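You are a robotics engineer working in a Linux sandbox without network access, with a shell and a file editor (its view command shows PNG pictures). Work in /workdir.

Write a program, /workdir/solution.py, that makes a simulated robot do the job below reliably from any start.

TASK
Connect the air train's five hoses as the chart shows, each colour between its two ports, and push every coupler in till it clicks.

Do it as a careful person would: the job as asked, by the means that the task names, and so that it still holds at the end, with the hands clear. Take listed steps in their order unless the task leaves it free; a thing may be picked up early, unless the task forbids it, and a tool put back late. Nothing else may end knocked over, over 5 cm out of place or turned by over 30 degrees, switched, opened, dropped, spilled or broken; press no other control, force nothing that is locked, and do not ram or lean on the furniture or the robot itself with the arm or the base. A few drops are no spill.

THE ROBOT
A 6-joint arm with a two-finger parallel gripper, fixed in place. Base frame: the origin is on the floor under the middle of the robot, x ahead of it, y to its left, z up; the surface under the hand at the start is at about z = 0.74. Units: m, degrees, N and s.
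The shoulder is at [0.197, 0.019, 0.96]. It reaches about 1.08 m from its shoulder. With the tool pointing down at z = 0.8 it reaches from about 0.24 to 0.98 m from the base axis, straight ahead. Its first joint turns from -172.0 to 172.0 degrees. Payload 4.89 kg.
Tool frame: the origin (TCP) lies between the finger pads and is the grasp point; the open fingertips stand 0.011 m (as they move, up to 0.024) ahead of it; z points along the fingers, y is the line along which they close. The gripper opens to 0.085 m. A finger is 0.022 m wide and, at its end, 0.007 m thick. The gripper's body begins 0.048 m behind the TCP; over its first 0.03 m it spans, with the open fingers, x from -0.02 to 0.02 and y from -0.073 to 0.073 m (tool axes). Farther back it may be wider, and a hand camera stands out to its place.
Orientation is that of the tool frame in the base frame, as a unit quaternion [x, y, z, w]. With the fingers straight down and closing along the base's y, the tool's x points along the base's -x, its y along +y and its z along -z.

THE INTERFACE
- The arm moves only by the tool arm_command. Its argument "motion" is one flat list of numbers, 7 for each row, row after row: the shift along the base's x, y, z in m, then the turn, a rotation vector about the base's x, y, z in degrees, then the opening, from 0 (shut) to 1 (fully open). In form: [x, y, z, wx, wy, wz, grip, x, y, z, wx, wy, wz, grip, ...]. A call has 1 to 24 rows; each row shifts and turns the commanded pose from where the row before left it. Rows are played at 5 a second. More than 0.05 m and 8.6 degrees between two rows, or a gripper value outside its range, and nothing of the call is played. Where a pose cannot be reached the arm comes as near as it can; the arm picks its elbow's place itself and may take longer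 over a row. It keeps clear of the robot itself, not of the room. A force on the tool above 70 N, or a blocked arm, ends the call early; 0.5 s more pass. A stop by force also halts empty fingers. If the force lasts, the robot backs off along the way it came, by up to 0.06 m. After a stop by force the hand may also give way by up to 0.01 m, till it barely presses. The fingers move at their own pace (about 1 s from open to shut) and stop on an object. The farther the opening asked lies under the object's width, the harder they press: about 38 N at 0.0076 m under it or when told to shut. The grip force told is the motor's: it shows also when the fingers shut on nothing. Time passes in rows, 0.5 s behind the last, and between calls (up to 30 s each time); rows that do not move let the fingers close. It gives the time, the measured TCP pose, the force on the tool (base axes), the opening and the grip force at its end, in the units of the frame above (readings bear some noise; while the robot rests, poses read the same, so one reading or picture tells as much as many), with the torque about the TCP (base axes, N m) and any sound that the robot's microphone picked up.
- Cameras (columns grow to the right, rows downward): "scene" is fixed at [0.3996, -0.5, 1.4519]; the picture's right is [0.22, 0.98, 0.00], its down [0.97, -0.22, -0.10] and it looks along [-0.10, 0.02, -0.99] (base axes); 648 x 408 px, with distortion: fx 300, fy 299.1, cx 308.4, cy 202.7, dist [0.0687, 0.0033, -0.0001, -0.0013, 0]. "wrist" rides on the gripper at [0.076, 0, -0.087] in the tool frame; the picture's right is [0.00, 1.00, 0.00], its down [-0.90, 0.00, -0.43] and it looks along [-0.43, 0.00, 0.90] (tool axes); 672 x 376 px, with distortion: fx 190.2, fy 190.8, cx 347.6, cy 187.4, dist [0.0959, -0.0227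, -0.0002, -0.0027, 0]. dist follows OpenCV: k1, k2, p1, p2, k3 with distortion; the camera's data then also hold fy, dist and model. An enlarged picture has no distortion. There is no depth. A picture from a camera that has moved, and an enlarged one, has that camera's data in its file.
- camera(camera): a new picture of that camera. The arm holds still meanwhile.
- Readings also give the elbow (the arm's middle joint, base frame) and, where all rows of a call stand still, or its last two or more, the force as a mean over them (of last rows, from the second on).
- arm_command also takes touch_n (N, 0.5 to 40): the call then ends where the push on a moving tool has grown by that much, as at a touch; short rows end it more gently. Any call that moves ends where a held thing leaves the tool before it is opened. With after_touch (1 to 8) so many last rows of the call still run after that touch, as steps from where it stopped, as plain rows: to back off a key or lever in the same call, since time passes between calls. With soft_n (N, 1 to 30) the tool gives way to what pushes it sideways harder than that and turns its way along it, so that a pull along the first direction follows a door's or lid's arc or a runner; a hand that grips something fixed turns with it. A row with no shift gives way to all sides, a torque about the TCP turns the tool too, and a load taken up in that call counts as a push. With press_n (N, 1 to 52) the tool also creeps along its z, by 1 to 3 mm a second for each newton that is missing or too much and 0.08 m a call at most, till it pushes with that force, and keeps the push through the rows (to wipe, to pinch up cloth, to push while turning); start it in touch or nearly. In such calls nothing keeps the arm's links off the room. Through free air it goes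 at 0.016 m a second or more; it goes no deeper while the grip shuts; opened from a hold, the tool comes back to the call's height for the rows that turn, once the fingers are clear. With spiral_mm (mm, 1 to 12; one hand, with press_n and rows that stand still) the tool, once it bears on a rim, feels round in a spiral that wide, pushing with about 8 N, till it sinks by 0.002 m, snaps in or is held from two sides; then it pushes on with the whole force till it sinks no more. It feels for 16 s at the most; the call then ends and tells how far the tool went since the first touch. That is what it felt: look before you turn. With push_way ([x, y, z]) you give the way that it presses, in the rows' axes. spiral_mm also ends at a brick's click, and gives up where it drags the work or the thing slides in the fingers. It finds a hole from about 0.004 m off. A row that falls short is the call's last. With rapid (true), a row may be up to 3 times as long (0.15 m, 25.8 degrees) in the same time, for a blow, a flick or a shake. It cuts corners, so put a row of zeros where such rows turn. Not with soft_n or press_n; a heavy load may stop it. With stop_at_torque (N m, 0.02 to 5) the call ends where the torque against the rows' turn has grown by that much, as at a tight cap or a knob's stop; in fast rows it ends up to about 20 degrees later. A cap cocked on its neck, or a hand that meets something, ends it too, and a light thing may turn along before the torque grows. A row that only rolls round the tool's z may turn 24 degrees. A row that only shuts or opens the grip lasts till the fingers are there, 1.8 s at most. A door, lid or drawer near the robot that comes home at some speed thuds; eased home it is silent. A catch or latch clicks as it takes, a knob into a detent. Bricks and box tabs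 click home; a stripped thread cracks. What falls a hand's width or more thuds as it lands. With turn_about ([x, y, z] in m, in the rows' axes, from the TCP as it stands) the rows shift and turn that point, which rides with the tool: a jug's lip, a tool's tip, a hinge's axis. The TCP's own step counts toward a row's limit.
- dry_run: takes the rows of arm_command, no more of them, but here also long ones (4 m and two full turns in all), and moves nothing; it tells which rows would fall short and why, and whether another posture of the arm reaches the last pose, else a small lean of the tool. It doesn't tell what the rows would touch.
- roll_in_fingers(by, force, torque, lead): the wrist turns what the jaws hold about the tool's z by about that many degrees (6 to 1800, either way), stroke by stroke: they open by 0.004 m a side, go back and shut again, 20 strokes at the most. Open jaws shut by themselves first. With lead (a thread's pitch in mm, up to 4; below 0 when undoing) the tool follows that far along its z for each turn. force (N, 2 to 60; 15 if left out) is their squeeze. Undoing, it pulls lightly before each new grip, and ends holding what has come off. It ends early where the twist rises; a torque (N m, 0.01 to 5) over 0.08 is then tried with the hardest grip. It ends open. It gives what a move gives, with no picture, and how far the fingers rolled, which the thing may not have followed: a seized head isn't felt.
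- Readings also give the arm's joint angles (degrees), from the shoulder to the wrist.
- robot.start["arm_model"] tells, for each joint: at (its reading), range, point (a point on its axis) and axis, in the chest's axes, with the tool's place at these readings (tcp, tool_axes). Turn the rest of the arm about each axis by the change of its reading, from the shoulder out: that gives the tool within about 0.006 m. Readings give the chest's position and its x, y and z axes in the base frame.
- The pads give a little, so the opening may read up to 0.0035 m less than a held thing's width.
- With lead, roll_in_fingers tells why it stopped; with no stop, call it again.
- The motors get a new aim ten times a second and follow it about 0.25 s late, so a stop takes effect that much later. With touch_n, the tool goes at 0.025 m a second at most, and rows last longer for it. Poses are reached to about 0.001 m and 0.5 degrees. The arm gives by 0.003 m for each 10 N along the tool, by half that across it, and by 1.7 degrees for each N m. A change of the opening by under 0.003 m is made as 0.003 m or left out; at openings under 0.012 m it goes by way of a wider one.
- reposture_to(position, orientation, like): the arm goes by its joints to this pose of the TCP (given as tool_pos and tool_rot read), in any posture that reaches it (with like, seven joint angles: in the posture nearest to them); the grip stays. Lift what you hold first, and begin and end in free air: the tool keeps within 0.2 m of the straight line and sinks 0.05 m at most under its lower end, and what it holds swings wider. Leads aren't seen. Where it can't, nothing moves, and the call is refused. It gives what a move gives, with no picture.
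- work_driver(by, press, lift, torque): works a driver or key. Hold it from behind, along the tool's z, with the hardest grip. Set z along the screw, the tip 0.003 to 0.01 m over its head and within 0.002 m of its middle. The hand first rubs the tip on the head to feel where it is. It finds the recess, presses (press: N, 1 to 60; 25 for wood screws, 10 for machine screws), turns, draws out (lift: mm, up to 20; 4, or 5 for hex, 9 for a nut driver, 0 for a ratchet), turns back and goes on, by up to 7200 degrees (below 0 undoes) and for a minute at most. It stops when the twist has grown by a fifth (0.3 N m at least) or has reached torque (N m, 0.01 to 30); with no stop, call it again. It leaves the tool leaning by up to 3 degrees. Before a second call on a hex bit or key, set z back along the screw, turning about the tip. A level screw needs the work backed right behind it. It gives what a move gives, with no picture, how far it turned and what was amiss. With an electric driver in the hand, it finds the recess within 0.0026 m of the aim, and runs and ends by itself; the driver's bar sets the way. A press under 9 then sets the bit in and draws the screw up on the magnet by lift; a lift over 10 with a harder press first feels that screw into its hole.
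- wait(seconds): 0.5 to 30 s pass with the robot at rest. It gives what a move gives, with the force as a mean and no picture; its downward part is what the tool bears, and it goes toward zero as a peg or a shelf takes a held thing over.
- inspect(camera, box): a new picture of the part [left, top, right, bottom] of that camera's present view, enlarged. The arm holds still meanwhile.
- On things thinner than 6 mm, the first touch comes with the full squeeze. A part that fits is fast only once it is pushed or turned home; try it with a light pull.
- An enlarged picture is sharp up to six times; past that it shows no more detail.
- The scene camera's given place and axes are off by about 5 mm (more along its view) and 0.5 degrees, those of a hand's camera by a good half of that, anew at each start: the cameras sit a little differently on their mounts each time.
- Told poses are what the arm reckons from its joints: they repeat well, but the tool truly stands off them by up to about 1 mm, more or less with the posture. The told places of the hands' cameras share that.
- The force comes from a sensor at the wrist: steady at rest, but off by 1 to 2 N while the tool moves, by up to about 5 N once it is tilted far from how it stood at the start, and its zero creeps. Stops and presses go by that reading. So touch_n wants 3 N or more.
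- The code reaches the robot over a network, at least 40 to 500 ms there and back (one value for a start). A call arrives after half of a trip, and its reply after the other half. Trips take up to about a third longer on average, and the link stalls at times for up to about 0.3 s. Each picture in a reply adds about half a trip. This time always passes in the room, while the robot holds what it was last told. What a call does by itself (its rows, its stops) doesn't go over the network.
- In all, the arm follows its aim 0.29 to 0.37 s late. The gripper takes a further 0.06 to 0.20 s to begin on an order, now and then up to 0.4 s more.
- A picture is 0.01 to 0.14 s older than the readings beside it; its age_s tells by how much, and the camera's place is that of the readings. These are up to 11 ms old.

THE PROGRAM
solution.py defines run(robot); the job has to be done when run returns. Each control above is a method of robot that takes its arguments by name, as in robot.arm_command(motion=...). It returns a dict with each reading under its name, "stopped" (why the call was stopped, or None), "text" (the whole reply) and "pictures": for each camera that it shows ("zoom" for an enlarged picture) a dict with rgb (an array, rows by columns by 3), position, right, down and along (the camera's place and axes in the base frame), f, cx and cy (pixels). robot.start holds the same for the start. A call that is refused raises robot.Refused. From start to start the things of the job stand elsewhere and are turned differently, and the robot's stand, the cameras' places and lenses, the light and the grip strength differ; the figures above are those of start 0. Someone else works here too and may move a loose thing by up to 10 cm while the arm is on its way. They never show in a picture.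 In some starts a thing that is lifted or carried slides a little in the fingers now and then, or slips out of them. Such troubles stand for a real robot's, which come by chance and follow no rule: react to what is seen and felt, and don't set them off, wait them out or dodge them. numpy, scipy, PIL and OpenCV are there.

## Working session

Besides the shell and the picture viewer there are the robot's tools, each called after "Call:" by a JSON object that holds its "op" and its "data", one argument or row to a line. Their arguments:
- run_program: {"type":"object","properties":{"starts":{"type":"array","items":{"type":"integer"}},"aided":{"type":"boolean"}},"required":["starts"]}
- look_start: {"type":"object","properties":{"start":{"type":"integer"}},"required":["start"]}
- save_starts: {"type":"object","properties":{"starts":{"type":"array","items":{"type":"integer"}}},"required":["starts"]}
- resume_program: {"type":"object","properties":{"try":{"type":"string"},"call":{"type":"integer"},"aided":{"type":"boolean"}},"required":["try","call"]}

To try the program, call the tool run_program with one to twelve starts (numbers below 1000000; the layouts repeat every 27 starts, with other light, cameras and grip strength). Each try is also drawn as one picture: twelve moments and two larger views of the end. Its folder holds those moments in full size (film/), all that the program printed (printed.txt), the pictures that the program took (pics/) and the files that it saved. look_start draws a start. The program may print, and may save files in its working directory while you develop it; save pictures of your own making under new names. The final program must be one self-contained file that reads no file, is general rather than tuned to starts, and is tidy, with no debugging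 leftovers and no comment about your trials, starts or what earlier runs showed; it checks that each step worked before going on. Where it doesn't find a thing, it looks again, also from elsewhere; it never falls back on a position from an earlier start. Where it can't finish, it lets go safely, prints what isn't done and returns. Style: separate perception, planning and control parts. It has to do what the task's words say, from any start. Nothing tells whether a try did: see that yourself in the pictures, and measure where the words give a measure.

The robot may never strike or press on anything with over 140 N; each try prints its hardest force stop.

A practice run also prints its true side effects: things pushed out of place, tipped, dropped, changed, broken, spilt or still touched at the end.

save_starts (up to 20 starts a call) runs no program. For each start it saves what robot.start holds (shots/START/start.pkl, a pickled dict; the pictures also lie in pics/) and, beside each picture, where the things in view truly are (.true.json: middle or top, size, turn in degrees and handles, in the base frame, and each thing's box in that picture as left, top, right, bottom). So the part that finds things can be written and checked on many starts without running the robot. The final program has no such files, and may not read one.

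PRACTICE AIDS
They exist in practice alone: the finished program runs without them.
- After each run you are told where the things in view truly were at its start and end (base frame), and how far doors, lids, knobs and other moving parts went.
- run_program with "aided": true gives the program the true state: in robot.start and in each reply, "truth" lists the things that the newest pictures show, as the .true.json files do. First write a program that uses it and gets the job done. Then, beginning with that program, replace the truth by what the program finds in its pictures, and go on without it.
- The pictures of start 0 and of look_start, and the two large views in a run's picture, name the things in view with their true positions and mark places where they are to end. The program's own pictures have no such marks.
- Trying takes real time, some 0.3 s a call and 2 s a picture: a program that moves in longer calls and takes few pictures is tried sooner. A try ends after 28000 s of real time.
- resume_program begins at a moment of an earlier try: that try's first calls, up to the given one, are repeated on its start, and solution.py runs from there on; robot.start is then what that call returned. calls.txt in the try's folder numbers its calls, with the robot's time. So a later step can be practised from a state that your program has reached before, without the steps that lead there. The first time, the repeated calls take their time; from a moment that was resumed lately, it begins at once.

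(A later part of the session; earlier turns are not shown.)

```bash
cd /workdir; cat src/25_fit.py src/40_arm.py
```

```text
TRAIL_STEP = 0.005


def trace_hose(bench, coupler, length):
    """Follow a hose on the map from its coupler's tail, also where other things cross it."""
    own = ndimage.gaussian_filter(bench.paint[coupler.colour], 0.0015 / bench.cell)
    guide = own + 0.5 * np.clip(bench.taken - bench.paint[coupler.colour], 0.0, 1.0)
    feeler = patch((0.003, 0.018), (-0.001, 0.001), 0.003)
    turns = np.arange(-32.0, 33.0, 4.0)
    trail, heading, hidden = [coupler.at(TAIL[0])], coupler.heading + 180.0, 0
    while len(trail) * TRAIL_STEP < length and hidden < 8:
        support = bench.read(guide, laid_out(feeler, trail[-1], heading + turns)).mean(axis=-1)
        if support.max() < 0.3:
            break
        heading += turns[np.argmax(support - 0.003 * np.abs(turns))]
        trail.append(trail[-1] + TRAIL_STEP * direction(heading))
        hidden = 0 if bench.read(own, trail[-1][None])[0] > 0.4 else hidden + 1
    return np.array(trail[:len(trail) - hidden])


def lying_over(bench, coupler, length):
    """The colours that cross over a coupler or over this much of its hose."""
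    line = np.vstack([np.linspace(coupler.at(0.01), coupler.at(-0.01), 5), trace_hose(bench, coupler, length)[2:]])
    line = np.vstack([line, line[-1] + np.arange(1, 5)[:, None] * (line[-1] - line[-2])])
    hidden = bench.read(bench.paint[coupler.colour], line) < 0.3
    return {colour for colour, layer in bench.hoses.items() if np.any(hidden & (bench.read(layer, line) > 0.7))}


def follow_from_port(bench, colour, port):
    """The loose end of a hose that sits in this port, from where its trail on the map ends:
    the coupler as it would lie there, and the trail back from it."""
    sleeve = bench.train.port(port) - SLEEVE[1] * bench.train.axes[:, 0]
    plugged = Coupler(colour, np.append(bench.cast(sleeve, PORT_Z), BENCH_Z + SLEEVE[2]), bench.train.heading)
    trail = trace_hose(bench, plugged, HOSE_LENGTH)[::-1]
    if len(trail) < 10:
        return None, trail
    heading = heading_of(trail[0] - trail[5])
    rest = HOSE_LENGTH - TRAIL_STEP * len(trail) - TAIL[0]
    return Coupler(colour, trail[0] + rest * direction(heading), heading), trail


def straight_stretches(bench, colour):
    """The points and headings (both ways) at which this hose shows whole and runs straight."""
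    own = bench.hoses[colour]
    points = np.array([bench.point(*cell) for cell in np.argwhere(own[::3, ::3] > 0.8) * 3]).reshape(-1, 3)
    headings = np.arange(0.0, 360.0, 6.0)
    stretch = laid_out(patch((-0.024, 0.024), (-0.001, 0.001), 0.004), points[:, None], headings[None])
    places, turns = np.nonzero(bench.read(own, stretch).mean(axis=-1) > 0.85)
    return points[places], headings[turns]


def snapped(bench, colour, trail):
    """A trail from another map, set on the hose as this map shows it."""
    own = ndimage.gaussian_filter(bench.paint[colour], 0.002 / bench.cell)
    across = unit(np.cross(UP, np.gradient(trail, axis=0)))
    asides = np.arange(-0.016, 0.0161, 0.0005)
    support = bench.read(own, trail[:, None] + asides[:, None] * across[:, None])
    best = np.argmax(ndimage.gaussian_filter1d(support, 1.0, axis=0) - 8.0 * np.abs(asides), axis=1)
    return trail + asides[best, None] * across


def find_obstacles(bench, coupler, trail):
    """Where the map shows something other than this coupler and this stretch of its hose.
    The shadows that line things don't count."""
    def band(line, radius):
        mask = np.zeros(bench.seen.shape, np.uint8)
        cells = np.round(bench.cells(np.array(line))[:, ::-1]).astype(np.int32)
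        return cv2.polylines(mask, [cells], False, 1, round(2 * (radius + 0.0025) / bench.cell)) > 0

    tail, sleeve, nose = [band([coupler.at(start + 0.002), coupler.at(end - 0.002)], radius)
                          for start, end, radius in (TAIL, SLEEVE, NOSE)]
    own = tail | sleeve | nose | band(trail, HOSE_RADIUS)
    lining = ndimage.distance_transform_edt(bench.taken - bench.paint["black"] < 0.5) * bench.cell < 0.003
    excused = dict.fromkeys(CHART, False) | {"yellow": tail | nose, "black": own | lining}
    excused[coupler.colour] = excused[coupler.colour] | own
    things = np.any([(layer > 0.55) > excused[colour] for colour, layer in bench.paint.items()], axis=0) | ~bench.seen
    return ndimage.binary_opening(things, np.ones((4, 4))).astype(np.uint8)


def silhouette_depths(origin, rays, coupler, parts):
    """How far inside the outline of each part (a cylinder on the coupler's axis) each ray passes."""
    offset = origin - coupler.centre
    cosine = rays @ coupler.axis
    sine = np.sqrt(np.maximum(1.0 - cosine ** 2, 1e-4))
    aside = np.abs(np.cross(rays, coupler.axis) @ offset) / sine
    along = offset @ coupler.axis + cosine * (cosine * (offset @ coupler.axis) - rays @ offset) / sine ** 2
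    depths = []
    for start, end, radius in parts:
        chord = np.sqrt(np.maximum(radius ** 2 - aside ** 2, 0.0)) * np.abs(cosine)
        depths.append(np.minimum(radius - aside, chord + sine * np.minimum(along - start, end - along)))
    return depths


class CouplerModel:
    """Compares the pixels round a coupler with what a coupler in a given pose would show.
    `port` is the (mouth, heading) of a port near by, whose brass mustn't be taken for the coupler's."""
    PARTS = [(-0.034, TAIL[0], HOSE_RADIUS), TAIL, SLEEVE, NOSE]

    def __init__(self, view, near, margin, port=None):
        self.colour = near.colour
        self.origin = view.origin
        distance = (near.centre - view.origin) @ view.axes[:, 2]
        stride = max(1, round(0.0005 * view.focal / distance))
        self.pixel_mm = 1000 * stride * distance / view.focal
        pixels = np.stack(np.meshgrid(*[np.arange(0, size, stride) for size in view.size]), axis=-1).reshape(-1, 2)
        rays = view.rays(pixels.astype(float))
        inside = np.max(silhouette_depths(self.origin, rays, near, self.PARTS[1:]), axis=0) > -margin
        off_port = np.ones(len(rays), bool)
        if port is not None:
            off_port = silhouette_depths(self.origin, rays, Coupler("", *port), [(0.0, 0.014, 0.013)])[0] < 0
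            between_pads = silhouette_depths(self.origin, rays, near, [(-0.1, 0.1, 0.006)])[0] > 0
            inside &= off_port & between_pads | (near.colour != "yellow")
        self.rays, self.brass_counts, (columns, rows) = rays[inside], off_port[inside], pixels[inside].T
        paints = {colour: layer[rows, columns] for colour, layer in view.colours.items()}
        self.brass = cv2.morphologyEx(view.colours["yellow"], cv2.MORPH_CLOSE, np.ones((5, 5)))[rows, columns]
        self.own = paints[near.colour]
        self.open = 1.0 - np.clip(sum(paints[colour] for colour in ("red", "green", "blue")
                                      if colour != near.colour), 0.0, 1.0) * 0.7

    def drawn(self, coupler, blur, swell):
        """How much paint and how much brass each pixel would show."""
        depths = silhouette_depths(self.origin, self.rays, coupler, self.PARTS)
        eye = (self.origin - coupler.centre) @ coupler.axis
        paint, brass, free = 0.0, 0.0, 1.0
        for part, depth in sorted(zip(self.PARTS, depths), key=lambda pair: abs(eye - np.mean(pair[0][:2]))):
            cover = free * expit((depth + swell) / blur)
            free = free - cover
            paint, brass = (paint, brass + cover) if part in (TAIL, NOSE) else (paint + cover, brass)
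        return paint, brass

    def errors(self, coupler, blur, swell=0.0):
        paint, brass = self.drawn(coupler, blur, swell)
        if self.colour == "yellow":
            errors = [paint + brass - self.brass]
        elif self.colour == "black":
            errors = [(brass - self.brass) * self.brass_counts, 0.5 * paint * (1.0 - self.own)]
        else:
            errors = [(brass - self.brass) * self.brass_counts, paint - self.own]
        return (np.array(errors) * self.open).ravel() * self.pixel_mm

    def agreement(self, coupler):
        """The share of the coupler that shows as it should."""
        paint, brass = self.drawn(coupler, 0.0003, 0.0)
        paint_seen = np.sum(paint * self.own) / max(np.sum(paint), 1.0)
        brass = brass * self.brass_counts
        brass_seen = np.sum(brass * self.brass) / max(np.sum(brass), 1.0)
        return float(min(paint_seen + 0.15, brass_seen)) * (np.sum(paint) * self.pixel_mm ** 2 > 150)


def nudged(coupler, change):
    """The coupler shifted (along, to the left, up) and turned (heading, pitch).
    A pitched coupler has rocked on to an edge of its sleeve, which raises it."""
    along, left, up, heading, pitch = change[:5]
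    up = up + SLEEVE[1] * np.sin(np.radians(np.hypot(pitch, 1.0) - 1.0))
    shift = along * direction(coupler.heading) + left * direction(coupler.heading + 90.0) + up * UP
    return replace(coupler, centre=coupler.centre + shift,
                   heading=coupler.heading + heading, pitch=coupler.pitch + pitch)


def fit_coupler(view, guess, spread, starts=((0, 0, 0, 0, 0),), port=None):
    """Refine a coupler's pose in a close view. `spread` tells how far each of the five
    figures of nudged() may be off, `starts` where to begin. Its score is its agreement."""
    spread, starts = np.append(spread, 0.0003), np.array(starts, float)
    model = CouplerModel(view, guess, 0.005 + np.abs(starts[:, :3]).max(), port)
    if len(model.rays) < 100:
        return replace(guess, score=0.0)
    costs = [np.sum(model.errors(nudged(guess, start), 0.001) ** 2) + np.sum((start / spread[:5]) ** 2)
             for start in starts]
    scaled = np.append(starts[np.argmin(costs)], 0.0) / spread
    for blur, margin in ((0.0008, 0.004), (0.0003, 0.002)):
        model = CouplerModel(view, nudged(guess, scaled * spread), margin, port)

        def misfit(step):
            change = (scaled + step) * spread
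            return np.append(model.errors(nudged(guess, change), blur, change[5]), scaled + step)

        scaled = scaled + least_squares(misfit, np.zeros(6), max_nfev=25).x
    fitted = nudged(guess, scaled * spread)
    return replace(fitted, score=model.agreement(fitted))


def fit_lying(view, guess):
    return fit_coupler(view, guess, (0.005, 0.003, 0.0005, 6.0, 1.0))


def fit_held(view, guess, port):
    starts = [(along, 0, 0, 0, pitch) for along in np.arange(-0.009, 0.0121, 0.003) for pitch in range(-20, 11, 5)]
    return fit_coupler(view, guess, (0.005, 0.0015, 0.0003, 0.7, 8.0), starts, port)


def port_state(view, train, name, colour, play):
    """'empty', 'home' (to within `play`), 'partly in' or 'unclear'.
    A yellow sleeve merges with the port's brass, which makes it seem a millimetre deeper in."""
    if find_bore(view, train, name, 0.004) is not None:
        return "empty"
    home = Coupler(colour, train.port(name) - SLEEVE[1] * train.axes[:, 0], train.heading)
    fitted = fit_coupler(view, home, (0.006, 0.001, 0.0003, 2.0, 1.0),
                         [(-out, 0, 0, 0, 0) for out in np.arange(0, 0.013, 0.002)], (train.port(name), train.heading))
    out = (home.centre - fitted.centre) @ train.axes[:, 0] + 0.001 * (colour == "yellow")
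    print("   port", name, round(out * 1e3, 1), round(fitted.score, 2))  # DEV
    if fitted.score < 0.5:
        return "unclear"
    return "home" if out < play else "partly in"


# ----------------------------------------------------------------------------
# 4. Control
# ----------------------------------------------------------------------------

MOST_ROWS = 24


class Trouble(Exception):
    """A step didn't work; the job looks again and goes on from what it sees."""


class Arm:
    """Moves the hand between poses, takes its pictures and keeps what was heard."""

    def __init__(self, robot):
        self.robot = robot
        self.reading = robot.start
        self.sounds = []
        self.mount = np.zeros(6)
        self.grip = min(robot.start["finger_gap"] / FULL_OPENING, 1.0)
        self.pose = self.measured()

    def measured(self):
        axes = Rotation.from_quat(self.reading["tool_rot"]).as_matrix()
        return Pose.of(np.array(self.reading["tool_pos"]), axes)

    @property
    def gap(self):
        return self.reading["finger_gap"]

    @property
    def holding(self):
        return self.grip == 0.0 and self.gap > 0.003

    @property
    def stopped(self):
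        return bool(self.reading["stopped"])

    @property
    def force(self):
        return np.array(self.reading.get("mean force", self.reading["contact_force"]))

    def _listen(self, reply):
        if reply.get("heard"):
            self.sounds.append(str(reply["heard"]))
        return reply

    def heard(self, sound, since=0):
        return any(sound in noise for noise in self.sounds[since:])

    def _play(self, rows, **options):
        """False where the rows were refused, stopped or fell short; the next ones start from where the hand is."""
        try:
            self.reading = self._listen(self.robot.arm_command(motion=np.ravel(rows).tolist(), **options))
            played = not self.stopped and "out of reach" not in self.reading["text"]
        except self.robot.Refused as refusal:
            print(f"A move was refused: {refusal}")
            played = False
        if not played:
            self.pose = self.measured()
        return played

    def _path(self, goals, step, turn):
        path = [self.pose]
        for goal in goals:
            path += path[-1].way_to(goal, step, turn)
        return path

    def _rows(self, path):
        return [[*(b.position - a.position), *Rotation.from_matrix(b.axes @ a.axes.T).as_rotvec(degrees=True),
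                 self.grip] for a, b in zip(path, path[1:])]

    def reaches(self, *goals):
        """Whether the arm could go through the poses."""
        rows = self._rows(self._path(goals, 0.15, 30.0))[:MOST_ROWS]
        return "fall short" not in self.robot.dry_run(motion=np.ravel(rows).tolist())["text"]

    def move(self, *goals, step=0.04, turn=8.0, settle=0, **options):
        """Go through the poses. False where the arm was stopped or ends off the last one."""
        for way in (goals, goals[-1:]):
            path = self._path(way, step, turn)
            path += [path[-1]] * settle
            while len(path) > 1:
                part, path = path[:MOST_ROWS + 1], path[MOST_ROWS:]
                self.pose = part[-1]
                if not self._play(self._rows(part), **options):
                    if not self.stopped:  # DEV
                        print("   fell short", self.pose.position.round(2), round(self.pose.tilt))  # DEV
                    return False
            there = self.measured()
            off = np.linalg.norm(there.position - self.pose.position)
            askew = np.degrees(Rotation.from_matrix(there.axes @ self.pose.axes.T).magnitude())
            if off < 0.0028 + 0.0004 * np.linalg.norm(self.force) and askew < 1.5:
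                return True
            print("   off", round(off * 1e3, 1), round(askew, 1), self.force, self.reading["joint angles"])  # DEV
            self.pose = there
            if np.linalg.norm(self.force) > 8.0:
                break
        return False

    def set_gap(self, gap):
        self.grip = gap / FULL_OPENING
        self._play([[0.0] * 6 + [self.grip]])

    def spread(self, gap, force):
        """Open the fingers while their tips bear on what is under them."""
        grips = [self.grip] * 2 + [*np.linspace(self.grip, gap / FULL_OPENING, 7)]
        self._play([[0.0] * 6 + [grip] for grip in grips], press_n=force)
        self.grip, self.pose = grips[-1], self.measured()

    def press_in(self, way, force, search):
        """Feel for a bore within `search` and push into it."""
        self._play([[0.0] * 6 + [self.grip]], press_n=force, spiral_mm=search * 1000,
                   push_way=[float(value) for value in way])
        self.pose = self.measured()

    def look(self, zoom, u=0.517, v=0.5):
        """An enlarged view round the point (u, v), given as shares of the hand camera's picture."""
        height, width = self.robot.start["pictures"]["wrist"]["rgb"].shape[:2]
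        half = 0.5 / zoom
        u, v = np.clip([u, v], half, 1 - half)
        box = [round(value) for value in
               (width * (u - half), height * (v - half), width * (u + half), height * (v + half))]
        reply = self._listen(self.robot.inspect(camera="wrist", box=box))
        return View(reply["pictures"]["zoom"], self.mount)

    def look_at(self, point, zoom):
        """An enlarged view round a point in the room."""
        lens = self.robot.start["pictures"]["wrist"]
        start_axes = Rotation.from_quat(self.robot.start["tool_rot"]).as_matrix()
        in_tool = (point - self.pose.position) @ self.pose.axes - CAMERA_IN_TOOL
        right, down, depth = (start_axes @ in_tool) @ np.column_stack([lens["right"], lens["down"], lens["along"]])
        height, width = lens["rgb"].shape[:2]
        return self.look(zoom, (lens["cx"] + lens["f"] * right / depth) / width,
                         (lens["cy"] + lens["f"] * down / depth) / height)
```

```bash
cd /workdir; cat src/30_plan.py
```

```text
# ----------------------------------------------------------------------------
# 3. Planning
# ----------------------------------------------------------------------------

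GRASP_TILT = 13.0
GRASP_SETBACK = 0.002
GRASP_GAP = 0.022
TIGHT_GAP = 0.018
HOSE_GAP = 0.015
TIP_CLEARANCE = 0.0006
LEASH = 0.41
# The hand's way down with a hose that hangs from it, as (share of the way, height, tilt): from over the place
# for the free end to over the place for the bend, which then lands without sliding back against other hoses.
LAYING = ((0.0, 0.62, 45.0), (0.0, 0.55, 45.0), (0.4, 0.48, 40.0), (0.67, 0.4, 30.0), (0.9, 0.3, 20.0))
# From there on to the port, as (distance behind the goal, height).
SETTLING = ((0.095, 0.19), (0.04, 0.12))

HAND_OUTLINE = np.array(
    [(x * side, y * flank, z) for side in (-1, 1) for flank in (-1, 1) for x, y, z in (
        (0.011, 0.019, 0.0235), (0.011, 0.025, 0.0), (0.014, 0.036, -0.022), (0.02, 0.052, -0.042),
        (0.02, 0.066, -0.058), (0.02, 0.066, -0.078))]
    + [(*(radius * direction(turn)[:2]), z) for turn in range(0, 360, 30)
       for radius, z in ((0.04, -0.09), (0.045, -0.16), (0.06, -0.22), (0.06, -0.3))]
    + [CAMERA_IN_TOOL + 0.022 * np.array([x, y, z]) for x in (-1, 1) for y in (-1, 1) for z in (-1, 1)])


def room_to_train(pose, train, plugged=()):
    """How far the hand could go towards the train before it touches a unit or a plugged coupler."""
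    ahead, left, z = train.local(pose.position + HAND_OUTLINE @ pose.axes.T).T
    front = np.where(np.abs(z - PORT_Z) < 0.016, 0.0, PORT_LENGTH)
    for name in plugged:
        front[(np.abs(z - PORT_Z) < 0.014) & (np.abs(left - PORTS[name]) < 0.025)] = TAIL[0] - SLEEVE[1]
    front[(np.abs(left) > TRAIN_HALF_LENGTH + 0.03) | (z > BENCH_Z + 0.34)] = 0.1
    return float(np.min(front - ahead))


def kept_off(pose, train, room, plugged=()):
    """The pose, drawn back as far as needed to leave this much room to the train."""
    return pose.shifted(-max(room - room_to_train(pose, train, plugged), 0.0) * train.axes[:, 0])


def route(start, goal, train, lowest=0.0):
    """Poses from start to goal that rise over `lowest` first and keep off the train."""
    high_start = start.at_height(max(start.position[2], lowest))
    high_goal = goal.at_height(max(goal.position[2], lowest))
    way = [high_start] + high_start.way_to(high_goal, 0.035, 7.0)
    short = [max(0.02 - room_to_train(pose, train), 0.0) for pose in way]
    short = ndimage.maximum_filter1d(short, 3)
    return [pose.shifted(-by * train.axes[:, 0]) for pose, by in zip(way, short)] + [goal]


def on_leash(pose, anchor):
    """The pose, lowered as far as a hose from the anchor to the hand asks."""
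    headroom = np.sqrt(max(LEASH ** 2 - np.sum((pose.position - anchor)[:2] ** 2), 0.08 ** 2))
    return pose.at_height(min(pose.position[2], anchor[2] + headroom))


def pinch_pose(point, heading, tilt):
    """The hand with its fingertips just over the bench and its pads on both sides of the point."""
    turn = wrapped(heading - arm_heading(point))
    pose = Pose(point, heading + np.clip(turn, -170.0, 170.0) - turn, tilt)
    lowest = FINGER_REACH * np.cos(np.radians(tilt)) + FINGER_HALF_WIDTH * abs(np.sin(np.radians(tilt)))
    rise = BENCH_Z + TIP_CLEARANCE + lowest - point[2]
    return pose.shifted(pose.axes[:, 2] * rise / pose.axes[2, 2])


def carried_along(pose, coupler, spot):
    """Where a hand on the coupler's hose has to go to bring the coupler to the spot."""
    swing = spot.heading - coupler.heading
    offset = Rotation.from_euler("z", swing, degrees=True).apply(pose.position - coupler.centre)
    return pinch_pose(np.append((spot.centre + offset)[:2], BENCH_Z + HOSE_RADIUS), pose.heading + swing, 0.0)


def footprint(gap):
    """The place that the fingertips take and enclose."""
    half = gap / 2 + FINGER_THICKNESS + 0.001
    return patch((-0.013, 0.013), (-half, half), 0.001)


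class Surroundings:
    """A loose end on a map, with its hose's trail and what else is there."""

    def __init__(self, bench, coupler, plugged, trail=None):
        self.bench, self.coupler, self.plugged = bench, coupler, plugged
        self.trail = trace_hose(bench, coupler, LEG - 0.03) if trail is None else trail
        self.obstacles = find_obstacles(bench, coupler, self.trail)

    def covered(self, points):
        """Which of these places have something on them, or may have a hose arching over them."""
        return np.max([self.bench.read(self.obstacles, self.bench.cast(points, BENCH_Z + height))
                       for height in (0.004, 0.016, 0.028, 0.04)], axis=0) > 0.5

    def reachable(self, pose):
        train = self.bench.train
        return room_to_train(pose, train, self.plugged) > 0.004 and train.local(pose.position)[0] > -BENCH_DEPTH - 0.005

    def landing(self, point, heading, radius, gap, tilt):
        """The hand's pose astride a round thing, set off to the side where that keeps the fingers clear, or None."""
        play = gap / 2 - radius - 0.0015
        asides = np.array([0.0, -0.5, 0.5, -1.0, 1.0]) * play
        middles = point + asides[:, None] * direction(heading + 90.0)
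        areas = self.covered(laid_out(footprint(gap), middles, np.array(heading))).sum(axis=-1)
        best = np.argmin(areas + 2000 * np.abs(asides))
        pose = pinch_pose(middles[best], heading, tilt)
        return pose if areas[best] < 14 and self.reachable(pose) else None

    def hose_point(self, index):
        """A point of the trail and its heading towards the coupler."""
        around = self.trail[max(index - 2, 0):index + 3]
        return np.append(self.trail[index][:2], BENCH_Z + HOSE_RADIUS), heading_of(around[0] - around[-1])

    def hose_landings(self, tilt, turns=(0.0,), step=1):
        """(index on the trail, pose) for each clear place astride the hose, from the coupler on or back to it.
        Of the hand's turns, those that leave the wrist room to its stop come first."""
        for index in range(3, len(self.trail) - 2)[::step]:
            point, heading = self.hose_point(index)
            own = self.bench.read(self.bench.paint[self.coupler.colour], self.trail[index - 2:index + 3])
            if own.min() < 0.5:
                continue
            for turn in sorted(turns, key=lambda turn: abs(Pose(point, heading + turn).wrist_turn) > 135.0):
                pose = self.landing(point, heading + turn, HOSE_RADIUS, HOSE_GAP, tilt)
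                if pose is not None:
                    yield index, pose
                    break

    def direct_grasp(self):
        return self.landing(self.coupler.at(-GRASP_SETBACK), self.coupler.heading, SLEEVE[2], GRASP_GAP, GRASP_TILT)

    def tight_grasp(self):
        """The hand's pose close astride the sleeve, whatever lies beside it. None where the train is too near."""
        pose = pinch_pose(self.coupler.at(-GRASP_SETBACK), self.coupler.heading, GRASP_TILT)
        return pose if self.reachable(pose) else None

    def beside_connected(self):
        """Whether a hose that sits in a port runs where the fingers would take the coupler."""
        place = laid_out(footprint(GRASP_GAP + 0.01), self.coupler.centre, np.array(self.coupler.heading))
        layers = [self.bench.hoses[colour] * self.obstacles for colour, ports in CHART.items()
                  if colour != self.coupler.colour and self.plugged & set(ports)]
        return any(np.sum(self.bench.read(layer, place) > 0.55) > 40 for layer in layers)

    def lies_along_train(self):
        """Whether the coupler and the hose next to it lie too near the train for the hand to stand astride."""
        return np.all(self.bench.train.local(self.trail[:14])[:, 0] > -0.075)

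    def rake_landings(self):
        """Poses of the shut fingers just beyond the hose, on the train's side, the clearest first."""
        train, options = self.bench.train, []
        for index in range(3, len(self.trail) - 2, 2):
            point = self.hose_point(index)[0] + 0.018 * train.axes[:, 0]
            pose = kept_off(pinch_pose(point, train.heading, 20.0), train, 0.003, self.plugged)
            area = self.covered(laid_out(footprint(0.0), point, np.array(train.heading))).sum()
            short = train.local(point)[0] - train.local(pose.position + FINGER_REACH * pose.axes[:, 2])[0]
            options.append((area + 2 * index + 2e4 * max(short, 0.0), pose))
        return [pose for _, pose in sorted(options, key=lambda option: option[0])]

    def sliding_grasps(self):
        """Ways that come down astride the hose and run along it to the sleeve."""
        grasp = pinch_pose(self.coupler.at(-GRASP_SETBACK), self.coupler.heading, GRASP_TILT)
        behind = grasp.shifted(-0.032 * self.coupler.axis)
        for index, pose in self.hose_landings(GRASP_TILT):
            if index > 18:
                return
            along = [pinch_pose(*self.hose_point(i), GRASP_TILT) for i in range(index - 4, 5, -4)]
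            way = [pose, *along, behind, grasp]
            if all(self.reachable(step) and abs(step.wrist_turn - grasp.wrist_turn) < 50.0 for step in way):
                yield way

    def clear_spot(self, anchored, away=0.0):
        """Where the coupler would lie clear and stay: its leg swung about the hose's bend, by `away` or more."""
        bench, coupler = self.bench, self.coupler
        free = ndimage.distance_transform_edt(1 - self.obstacles) * bench.cell
        other_leg = self.obstacles * (bench.paint[coupler.colour] > 0.5)
        bend = self.trail[-1] if np.linalg.norm(self.trail[-1] - coupler.centre) > 0.15 else coupler.at(-LEG)
        leg = (coupler.centre - bend) * [1, 1, 0]
        options = []
        for swing in np.arange(-60.0, 61.0, 3.0):
            for stretch in np.arange(-0.03, 0.031, 0.015) * (1 if anchored else 2):
                swung = (np.linalg.norm(leg) + stretch) * direction(heading_of(leg) + swing)
                spot = replace(coupler, heading=coupler.heading + swing, centre=coupler.centre - leg + swung)
                if np.linalg.norm(spot.centre - coupler.centre) < away:
                    continue
                clearance = bench.room(free, spot.body).min()
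                room = room_to_train(pinch_pose(spot.centre, spot.heading, GRASP_TILT), bench.train, PORTS)
                inside = bench.train.local(spot.centre)[0] + BENCH_DEPTH
                crossing = bench.read(other_leg, np.linspace(coupler.at(-0.05), spot.at(-0.05), 80)).max()
                options.append((min(clearance, 0.036) + min(room, 0.035) + 2 * min(inside, 0.05) - 0.02 * crossing
                                - 0.0003 * abs(swing) - (0.3 if anchored else 0.1) * abs(stretch), spot))
        return max(options, key=lambda option: option[0])[1]


def tow_shift(point, coupler, train):
    """How far a hose that is held at this point has to go to come out lengthwise from among the others."""
    ahead, left, z = train.local(point)
    side = -np.sign(coupler.axis @ train.axes[:, 1])
    left = np.clip(left + side * 0.18, -BENCH_HALF_WIDTH + 0.08, BENCH_HALF_WIDTH - 0.08)
    return train.place(np.clip(ahead, -0.22, -0.15), left, z) - point


def room_for(train, coupler, plugged):
    """The room that the hand would have to the train while it grips this coupler."""
    return room_to_train(pinch_pose(coupler.at(-GRASP_SETBACK), coupler.heading, GRASP_TILT), train, plugged)


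def clearances(bench, colours):
    """For each cell of the map, how far it is to the nearest hose of these colours."""
    things = ndimage.binary_opening(sum(bench.paint[colour] for colour in colours) > 0.55, np.ones((4, 4)))
    return ndimage.distance_transform_edt(~things) * bench.cell


def slides(bench, colour, couplers):
    """Ways to slide a loose hose lengthwise under the others, as (point to pinch, heading, distance), the best
    first. The fingers keep clear, the hose stays on the bench, and a coupler should come into the open."""
    train = bench.train
    free = clearances(bench, set(CHART) - {colour})
    points, headings = straight_stretches(bench, colour)
    extent = train.local(np.vstack([points] + [coupler.at(NOSE[1]) for coupler in couplers]))
    options = []
    for distance in (0.03, 0.045, 0.06, 0.08, 0.1) if len(points) else ():
        shifts = distance * np.array([direction(heading) for heading in headings])
        forward, sideways, _ = (shifts @ train.axes).T
        tracks = laid_out(patch((-0.01, distance + 0.005), (0.0, 0.0), 0.005), points, headings)
        fingers_clear = ((bench.room(free, tracks).min(axis=-1) > 0.014)
                         & (train.local(points)[:, 0] + np.maximum(forward, 0.0) < -0.06))
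        on_bench = ((forward < max(-0.04 - extent[:, 0].max(), 0.005))
                    & (forward > min(0.03 - BENCH_DEPTH - extent[:, 0].min(), 0.0))
                    & (np.abs(np.median(extent[:, 1]) + sideways) < BENCH_HALF_WIDTH - LEG))
        gains = 0.1 * distance + 0.2 * np.minimum(bench.room(free, points), 0.03)
        if couplers:
            ends = [bench.room(free, coupler.body + shifts[:, None]).min(axis=-1) for coupler in couplers]
            gains += np.minimum(np.max(ends, axis=0), 0.03)
        options += [(gains[i], (points[i], headings[i], distance)) for i in np.nonzero(fingers_clear & on_bench)[0]]
    return [slide for _, slide in sorted(options, key=lambda option: -option[0])]


def landing_aims(bench, colour, port, tried=()):
    """Where to set the free end of a hanging hose down while its other end goes to this port, so that
    it comes to lie in the open. Gives (the risk that it doesn't, the place) for each, the safest first."""
    train = bench.train
    side = np.sign(sum(PORTS[name] for name in CHART[colour]) - 2 * PORTS[port])
    bend = train.place(-0.335, PORTS[port] - 0.025 * side, BENCH_Z)
    free = clearances(bench, set(CHART) - {colour})
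    scatter = patch((-0.02, 0.02), (-0.02, 0.02), 0.01)
    options = []
    for opening in np.arange(40.0, 77.0, 3.0):
        heading = train.heading + side * opening
        places = laid_out(scatter, bend + 0.28 * direction(heading), np.array(heading))
        room = bench.room(free, places)
        aim = bend + 0.29 * direction(heading + side * 0.2 * (opening - 58.0))
        risk = (1.0 - np.mean(np.clip((room - 0.005) / 0.025, 0.0, 1.0)) + 0.004 * abs(opening - 58.0)
                + 0.03 * max(opening - 70.0, 0.0) + 0.5 * sum(np.linalg.norm(aim - other) < 0.03 for other in tried))
        options.append((risk, aim))
    return sorted(options, key=lambda option: option[0])


def setting_spot(bench, colour, port):
    """A clear place before this port to lay down a coupler that won't go in."""
    train = bench.train
    free = clearances(bench, set(CHART) - {colour})
    spots = [Coupler(colour, train.place(ahead, PORTS[port] + aside, BENCH_Z + SLEEVE[2]), train.heading)
             for ahead in (-0.075, -0.09) for aside in np.arange(-0.1, 0.101, 0.01)]
    middle = train.place(-0.075, sum(PORTS[name] for name in CHART[colour]) / 4 + PORTS[port] / 2, BENCH_Z)
    return max(spots, key=lambda spot: min(bench.read(free, bench.cast(spot.centre, BENCH_Z + 0.02)[None])[0], 0.035)
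               - 0.1 * np.linalg.norm(spot.centre - middle))


def laying_way(aim, goal, train):
    """Poses that lower a hose hanging from the hand: its free end on to the aim, then the held end to the goal."""
    ahead = train.axes[:, 0]
    start, end = aim + 0.05 * ahead, goal.position - 0.135 * ahead
    return [Pose(start + share * (end - start), train.heading, tilt).at_height(BENCH_Z + height)
            for share, height, tilt in LAYING] + settling_way(goal)


def settling_way(goal):
    return [goal.shifted(-back * direction(goal.heading)).at_height(BENCH_Z + height)
            for back, height in SETTLING] + [goal]


def is_right_end(bench, coupler, couplers):
    """Whether this coupler's leg is the right one of its hose's two, seen from the bend."""
    legs = [trace_hose(bench, end, LEG - 0.05) for end in [coupler] + [end for end in couplers if end is not coupler]]
    forward = unit(coupler.centre - legs[0][-1])
    if len(legs) > 1:
        index = min(map(len, legs)) - 1
        return np.cross(forward, legs[1][index] - legs[0][index])[2] > 0
    beside = np.arange(0.01, 0.1, 0.002)[:, None, None] * np.cross(UP, forward)
    left, right = (bench.read(bench.paint[coupler.colour], legs[0] + side * beside).sum() for side in (1, -1))
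    return left > right


def first_ends(bench, couplers, plugged):
    """The (coupler, port) that a hose can be begun with, the better first. Each coupler belongs to the port
    that leaves the U untwisted. It should be easy to take and lift, and the other end should land in the open."""
    def effort(choice):
        coupler, port = choice
        room = room_for(bench.train, coupler, plugged)
        loose_over = [colour for colour in lying_over(bench, coupler, LEG - 0.03) if not plugged & set(CHART[colour])]
        return (landing_aims(bench, coupler.colour, port)[0][0] + 0.8 * len(loose_over)
                + 0.6 * (Surroundings(bench, coupler, plugged).direct_grasp() is None)
                + 10.0 * np.clip(0.006 - room, 0.0, 0.1) + 1.5 * (room < 0.006))

    right_port, left_port = sorted(CHART[couplers[0].colour], key=PORTS.get)
    return sorted(((coupler, right_port if is_right_end(bench, coupler, couplers) else left_port)
                   for coupler in couplers), key=effort)


def depth_inside(train, colour, point):
    """How far a point lies inside the V that the connected hose of this colour makes with the train."""
    right, left = sorted(PORTS[port] for port in CHART[colour])
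    half = (left - right) / 2
    ahead, across, _ = train.local(point) - [TAIL[0] - SLEEVE[1], right + half, 0.0]
    return (half * ahead + np.sqrt(LEG ** 2 - half ** 2) * (half - abs(across))) / LEG


def span(colour):
    return np.ptp([PORTS[port] for port in CHART[colour]])


def best_order(bench, loose):
    """The order of hoses that takes the upper before the lower, those at the bench's edge early, the wide
    before the narrow, and lays the fewest over couplers that are still to be taken."""
    def harm(colour, later):
        return (1.5 * over[colour].count(later) + at_edge[later] + 1.5 * max(span(later) - span(colour), 0.0)
                + sum(0.4 * (abs(depth_inside(train, colour, coupler.at(-0.01))) < 0.035)
                      + 0.15 * (depth_inside(train, colour, coupler.centre) > 0.0) for coupler in loose[later]))

    def margin(couplers):
        """How far inside the bench's edge a hose's weight lies; an end that isn't seen may hang over it."""
        return (np.mean([train.local(coupler.at(-0.1))[0] for coupler in couplers]) + BENCH_DEPTH
                - 0.03 * (len(couplers) < 2))

    train = bench.train
    over = {colour: [upper for coupler in couplers for upper in lying_over(bench, coupler, LEG)]
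            for colour, couplers in loose.items()}
    at_edge = {colour: np.interp(margin(couplers), (0.02, 0.09), (2.0, 0.0)) for colour, couplers in loose.items()}
    harms = {pair: harm(*pair) for pair in permutations(loose, 2)}
    return min(permutations(loose), key=lambda order: sum(harms[pair] for pair in combinations(order, 2)))


def choose_end(bench, loose, plugged, attempts):
    """The next (coupler, port). A begun hose comes first; one that resists has to wait."""
    free = {colour: [port for port in CHART[colour] if port not in plugged] for colour in loose}
    colour = min(best_order(bench, loose), key=lambda colour: attempts[colour] // 4 - 1.5 * (len(free[colour]) == 1))
    if len(free[colour]) == 1:
        return loose[colour][0], free[colour][0]
    return first_ends(bench, loose[colour], plugged)[-(attempts[colour] % 4 == 2)]


@dataclass
class Hold:
    """How a coupler sits in the hand: its sleeve's middle and its axis in the tool frame."""
    colour: str
    centre: np.ndarray
    axis: np.ndarray

    @staticmethod
    def of(coupler, pose):
        return Hold(coupler.colour, (coupler.centre - pose.position) @ pose.axes, coupler.axis @ pose.axes)

    def coupler(self, pose):
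        axis = pose.axes @ self.axis
        return Coupler(self.colour, pose.position + pose.axes @ self.centre,
                       heading_of(axis), float(np.degrees(np.arcsin(axis[2]))))

    @property
    def level_tilt(self):
        """The hand's tilt at which the coupler lies level."""
        return float(np.degrees(np.arctan2(self.axis[2], -self.axis[0])))

    def pose_for(self, point, along, heading, pitch=0.0):
        """The pose that brings the coupler's point `along` its axis to `point`, at this heading and pitch."""
        pose = Pose(point, heading, float(np.clip(self.level_tilt + pitch, 9.0, 33.0)))
        return pose.shifted(-pose.axes @ (self.centre + along * self.axis))

    @property
    def fit_to_push(self):
        """Deep enough between the pads, with the sleeve's front free and not too far from level."""
        front = self.centre + SLEEVE[1] * self.axis
        return (0.0 < self.level_tilt < 31.0 and -0.025 < front[0] < -0.0095
                and self.centre[2] < FINGER_REACH - 0.0005)
```

```bash
cd /workdir; sed -n 1,290p src/50_job.py
```

```text
# ----------------------------------------------------------------------------
# 5. The job's steps
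# ----------------------------------------------------------------------------

TRAVEL_Z = BENCH_Z + 0.11
# Heights to carry an end at: low where its hose runs under another, else so that its bend clears the others.
LOW_CARRY_Z = BENCH_Z + 0.13
HIGH_CARRY_Z = BENCH_Z + 0.32
# A lift stops short of the pull that would draw a coupler out of its port.
GUARDED_LIFT = {"step": 0.01, "touch_n": 6.0}
# The hand tips forward as it presses, so each push (force, pitch) begins with the coupler's nose up.
PUSHES = ((26.0, 4.5), (28.0, 8.0), (30.0, 3.0))
SURVEY_PLACES = ((0.0, -0.09), (0.16, -0.12), (-0.16, -0.12))
# The looks at a port, as (turn off its axis, how far out its coupler may seem to stand).
PORT_CHECKS = ((0.0, 0.0003), (0.0, 0.0015), (-25.0, 0.0022), (25.0, 0.0022))
MOST_ROUNDS = 45
COLOUR_OF = {port: colour for colour, ports in CHART.items() for port in ports}


class Job:
    def __init__(self, robot):
        self.arm = Arm(robot)
        self.train = None
        self.bench = None
        self.plugged = set()
        self.attempts = dict.fromkeys(CHART, 0)
        self.failed_pinches = []
        self.false_sightings = []
        self.remedies_tried = dict.fromkeys(CHART, 0)
        self.aims = {colour: [] for colour in CHART}
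        self.caught = None
        self.sounds_checked = 0

    # Getting about and looking

    def go(self, goal, lowest=TRAVEL_Z, **options):
        if not self.arm.move(*route(self.arm.pose, goal, self.train, lowest), **options):
            raise Trouble("the arm didn't get where it should")

    def view_ports(self, left, turn=0.0, distance=0.09, height=0.175, tilt=30.0):
        """A view of the ports round `left`, from `turn` degrees off their axis."""
        middle = self.train.place(0.0, left, PORT_Z)
        heading = self.train.heading + turn
        pose = Pose(middle - distance * direction(heading), heading, tilt).at_height(BENCH_Z + height)
        self.arm.move(*route(self.arm.pose, pose, self.train, TRAVEL_Z), settle=2)
        return self.arm.look_at(middle, 2.0)

    def locate_train(self):
        """Look round for the row of ports, then measure it and the camera from near by."""
        facing = np.clip(heading_of(self.arm.pose.position), -55.0, 55.0)
        for azimuth in sorted(facing + np.arange(-90.0, 91.0, 30.0), key=lambda a: abs(a - facing) + 0.2 * abs(a)):
            if abs(azimuth) > 100.0:
                continue
            self.arm.move(Pose(0.47 * direction(azimuth) + 1.09 * UP, azimuth, 20.0), settle=1)
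            self.train = find_train(self.arm.look(1.0))
            if self.train is None:
                continue
            pictures = [self.view_ports(*place).picture for place in (
                (0.19, 0.0), (0.11, -42.0, 0.13), (-0.03, 0.0, 0.06, 0.12, 28.0), (-0.13, 42.0, 0.13), (-0.22, 0.0))]
            fitted = calibrate(pictures, self.train)
            if fitted:
                self.train, self.arm.mount = fitted
                print("train", self.train, self.arm.mount)  # DEV
                return
            self.arm.move(self.arm.pose.shifted(-0.1 * self.train.axes[:, 0]).at_height(1.09))
        raise Trouble("the air train wasn't found")

    def survey(self, left=0.0, ahead=-0.09):
        """Map the bench from above. Gives the loose couplers of each unfinished hose."""
        self.arm.move(*route(self.arm.pose, Pose(self.train.place(ahead, left, BENCH_Z + 0.36),
                                                 self.train.heading, -13.0), self.train, TRAVEL_Z), settle=1)
        views = [self.arm.look(1.8, u, 0.285) for u in (0.317, 0.717)]
        self.bench = BenchMap(views, self.train, (-0.38, 0.01), (-0.58, 0.58))
        loose = {}
        for colour, ports in CHART.items():
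            missing = len(set(ports) - self.plugged)
            found = [coupler for coupler in (self.lying_couplers(self.bench, colour) if missing else ())
                     if len(trace_hose(self.bench, coupler, 0.08)) > 10
                     and not any(coupler.is_near(other, 0.015) for other in self.false_sightings)]
            if found and missing == 1:
                end, _ = follow_from_port(self.bench, colour, self.anchor(colour))
                found.sort(key=lambda coupler: -coupler.score - 0.3 * (end is not None and coupler.is_near(end, 0.05)))
            if found:
                loose[colour] = found[:missing]
        return loose

    def lying_couplers(self, bench, colour):
        """The couplers on the map, without the plugged ones that are cast on it."""
        sleeves = [self.train.port(name) - SLEEVE[1] * self.train.axes[:, 0]
                   for name in CHART[colour] if name in self.plugged]
        casts = [Coupler(colour, bench.cast(sleeve, PORT_Z), self.train.heading) for sleeve in sleeves]
        return [coupler for coupler in find_couplers(bench, colour, 0.55)
                if not any(coupler.is_near(cast, 0.05) for cast in casts)]

    def look_down(self, point, heading):
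        """A close view and map of a point's surroundings, from as straight above it as the train allows."""
        self.arm.grip = GRASP_GAP / FULL_OPENING
        over = pinch_pose(point, heading, 0.0).at_height(BENCH_Z + 0.165)
        over = over.shifted(CAMERA_IN_TOOL[0] * direction(over.heading))
        self.go(kept_off(over, self.train, 0.015), settle=2)
        view = self.arm.look_at(point - 0.012 * direction(over.heading), 2.4)
        ahead, left, _ = self.train.local(point)
        return view, BenchMap([view], self.train, (ahead - 0.12, ahead + 0.12), (left - 0.12, left + 0.12))

    def examine(self, coupler):
        """The surroundings of a coupler as a close view shows them."""
        view, bench = self.look_down(coupler.at(-0.03), coupler.heading)
        near = [other for other in self.lying_couplers(bench, coupler.colour) if other.is_near(coupler, 0.025)]
        if not near:
            self.false_sightings.append(coupler)
            raise Trouble(f"no {coupler.colour} coupler lies where one seemed to")
        nearest = min(near, key=lambda other: np.linalg.norm(other.centre - coupler.centre))
        return Surroundings(bench, fit_lying(view, nearest), self.plugged)

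    # Taking hold and letting go

    def untried(self, pose):
        return all(np.linalg.norm(place[:2] - pose.position[:2]) > 0.012 for place in self.failed_pinches)

    def feel_down(self, pose, gap):
        """Lower the fingers, this far open, till they touch. Gives how far above the pose they stopped."""
        arm = self.arm
        arm.grip = gap / FULL_OPENING
        above = np.linalg.norm(arm.pose.position[:2] - pose.position[:2]) < 0.005
        approach = [] if above else route(arm.pose, pose.shifted(0.05 * UP), self.train, TRAVEL_Z)
        if not arm.move(*approach, pose.shifted(0.016 * UP), settle=1):
            raise Trouble("the hand didn't get over its place")
        arm.move(pose, step=0.003, touch_n=5.0)
        print("   short", round((arm.measured().position[2] - pose.position[2]) * 1e3, 1))  # DEV
        return arm.measured().position[2] - pose.position[2]

    def come_down(self, pose, gap):
        """Set the fingers down on the bench. What they land on, they roll aside by spreading."""
        self.failed_pinches.append(pose.position)
        for _ in range(5):
            if self.feel_down(pose, gap) < 0.003:
                return
            self.arm.spread(gap + 0.03, 5.0)
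            print("   spread", round((self.arm.pose.position[2] - pose.position[2]) * 1e3, 1))  # DEV
            self.arm.move(pose.at_height(self.arm.pose.position[2] + 0.012))
            self.arm.set_gap(gap)
        raise Trouble("the fingers came down on something")

    def close_on(self, width):
        self.arm.set_gap(0.0)
        if not -0.003 < self.arm.gap - width < 0.0015:
            print("   gap", self.arm.gap)  # DEV
            self.arm.set_gap(GRASP_GAP + 0.004)
            raise Trouble("the fingers closed on the wrong thing")
        self.failed_pinches.pop()

    def back_out(self, coupler, distance=0.0):
        """Draw the held end back along the bench by `distance`, and on till it is out from under the ports."""
        shift = -distance * coupler.axis
        foremost = max(self.train.local(coupler.at(along) + shift)[0] for along in (TAIL[0], NOSE[1]))
        shift = shift - max(foremost + 0.045, 0.0) * self.train.axes[:, 0]
        if shift.any():
            goal = kept_off(self.arm.pose.shifted(shift + 0.003 * UP), self.train, 0.005)
            if not self.arm.move(goal, step=0.005, touch_n=8.0):
                raise Trouble(f"the {coupler.colour} hose is caught")

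    def take(self, near, insist):
        """Grip a coupler's sleeve, from above or by running along its hose. None where that can't be done.
        Only on insisting do the fingers press in beside a connected hose, or go for a half-hidden coupler."""
        arm, coupler = self.arm, near.coupler
        clear, tight, way = near.direct_grasp(), None, None
        if insist or not near.beside_connected():
            tight = near.tight_grasp()
            way = next((way for way in near.sliding_grasps() if self.untried(way[0])), None)
        sureness, run_up = coupler.score + 0.25 * insist, 0.0
        if sureness > 0.5 and clear is not None and self.untried(clear):
            print("   direct", round(coupler.score, 2))  # DEV
            self.come_down(clear, GRASP_GAP)
        elif sureness > 0.65 and tight is not None and self.untried(tight):
            print("   tight", round(coupler.score, 2))  # DEV
            self.come_down(tight, TIGHT_GAP)
        elif sureness > 0.45 and way is not None:
            print("   sliding", round(coupler.score, 2), round(np.linalg.norm(way[0].position - way[-1].position), 3))  # DEV
            self.come_down(way[0], HOSE_GAP)
            for gap in (0.036, 0.025):
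                arm.set_gap(gap)
            if not arm.move(*[pose.shifted(0.001 * UP) for pose in way[1:]], way[-1], step=0.005, touch_n=8.0):
                raise Trouble("the fingers met something on their way to the sleeve")
            run_up = 0.04
        else:
            return None
        self.close_on(2 * SLEEVE[2])
        pose = arm.measured()
        hold = Hold.of(replace(coupler, heading=pose.heading), pose)
        hold.centre[1] = 0.0
        self.back_out(coupler, run_up)
        return hold

    def first_landing(self, surroundings, step=1):
        return next((landing for landing in surroundings.hose_landings(0.0, (0.0, 180.0), step)
                     if self.untried(landing[1])), None)

    def take_hose(self, far, near=None, step=1):
        """Pinch a hose at the first clear place on its trail, or the last. Gives that place's index, or None."""
        landing = near and self.first_landing(near, step)
        if not landing:
            index, _ = self.first_landing(far, step) or (len(far.trail) * (2 - step) // 4, None)
            _, bench = self.look_down(*far.hose_point(index))
            trail = snapped(bench, far.coupler.colour, far.trail)
            landing = self.first_landing(Surroundings(bench, far.coupler, self.plugged, trail), step)
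        if not landing:
            print("   no room")  # DEV
            return None
        print("   hose", landing[0], self.train.local(landing[1].position))  # DEV
        self.come_down(landing[1], HOSE_GAP)
        self.close_on(2 * HOSE_RADIUS)
        return landing[0]

    def anchor(self, colour):
        """The port in which one end of this hose sits, if there is one."""
        return next((name for name in CHART[colour] if name in self.plugged), None)

    # Remedies for an end that can't be taken where it lies. Each gets the end's surroundings
    # as the survey (far) and a close view (near) show them, and tells whether it could be tried.

    def draw_clear(self, far, near):
        """Swing a hemmed-in coupler by its hose to a free place."""
        coupler = near.coupler
        spot = far.clear_spot(self.anchor(coupler.colour) is not None, away=0.045)
        print("   draw to", self.train.local(spot.centre)[:2], round(wrapped(spot.heading - self.train.heading)))  # DEV
        index = self.take_hose(far, near)
        if index is None:
            return False
        down = kept_off(carried_along(self.arm.pose, coupler, spot), self.train, 0.015)
        self.back_out(coupler)
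        overhang = max(-self.train.local(coupler.at(NOSE[1]))[0] - BENCH_DEPTH, 0.0)
        self.arm.move(*route(self.arm.pose, down.shifted(0.02 * UP), self.train,
                             down.position[2] + 0.04 + 0.8 * TRAIL_STEP * index + overhang), step=0.02, touch_n=5.0)
        self.let_go()
        return True

    def tow_out(self, far, near):
        """Draw a loose hose by its bend out from under the others."""
        trail = trace_hose(self.bench, far.coupler, LEG + 0.05)
        if (np.linalg.norm(tow_shift(trail[-1], near.coupler, self.train)) < 0.06
                or self.take_hose(Surroundings(self.bench, far.coupler, self.plugged, trail), step=-1) is None):
            return False
        shift = tow_shift(self.arm.pose.position, near.coupler, self.train)
        goal = kept_off(self.arm.pose.shifted(shift + 0.01 * UP), self.train, 0.02)
        print("   tow", self.train.local(goal.position))  # DEV
        self.arm.move(self.arm.pose.shifted(0.01 * UP), goal, step=0.02, touch_n=5.0)
        self.let_go()
        return True

    def rake_out(self, far, near):
        """Pull a hose that lies along the train away from it with the shut fingertips."""
        pose = next((pose for pose in near.rake_landings() if self.untried(pose)), None)
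        if pose is None:
            return False
        print("   rake", self.train.local(pose.position))  # DEV
        self.failed_pinches.append(pose.position)
        self.feel_down(pose, 0.002)
        pull = 0.05 - min(room_for(self.train, far.coupler, self.plugged), 0.0)
        self.arm.move(self.arm.pose.shifted(-pull * self.train.axes[:, 0]), step=0.005, touch_n=10.0)
        self.arm.move(self.arm.pose.at_height(TRAVEL_Z))
        return True

    def slide_out(self, far, near):
        return self.slide(far.coupler.colour, [far.coupler])

    def slide(self, colour, couplers):
        """Pinch a loose hose wherever it lies clear, and slide it lengthwise under the others."""
        for point, heading, distance in slides(self.bench, colour, couplers)[:200:5]:
            lead = Coupler(colour, point + 0.035 * direction(heading), heading)
            stretch = Surroundings(self.bench, lead, self.plugged, trace_hose(self.bench, lead, 0.055))
            if self.first_landing(stretch):
                break
        else:
            return False
        print("   slide", self.train.local(point)[:2], round(wrapped(heading - self.train.heading)), distance)  # DEV
        if self.take_hose(stretch) is None:
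            self.failed_pinches.append(point)
            return False
        raised = self.arm.pose.shifted(0.002 * UP)
        self.arm.move(raised, kept_off(raised.shifted(distance * direction(heading)), self.train, 0.005, self.plugged),
                      step=0.01, touch_n=6.0)
        self.let_go()
        return True

    def begin_again(self, far, near):
        self.lay_anew(self.anchor(far.coupler.colour))
        return True

    def remedies(self, near, covered):
```

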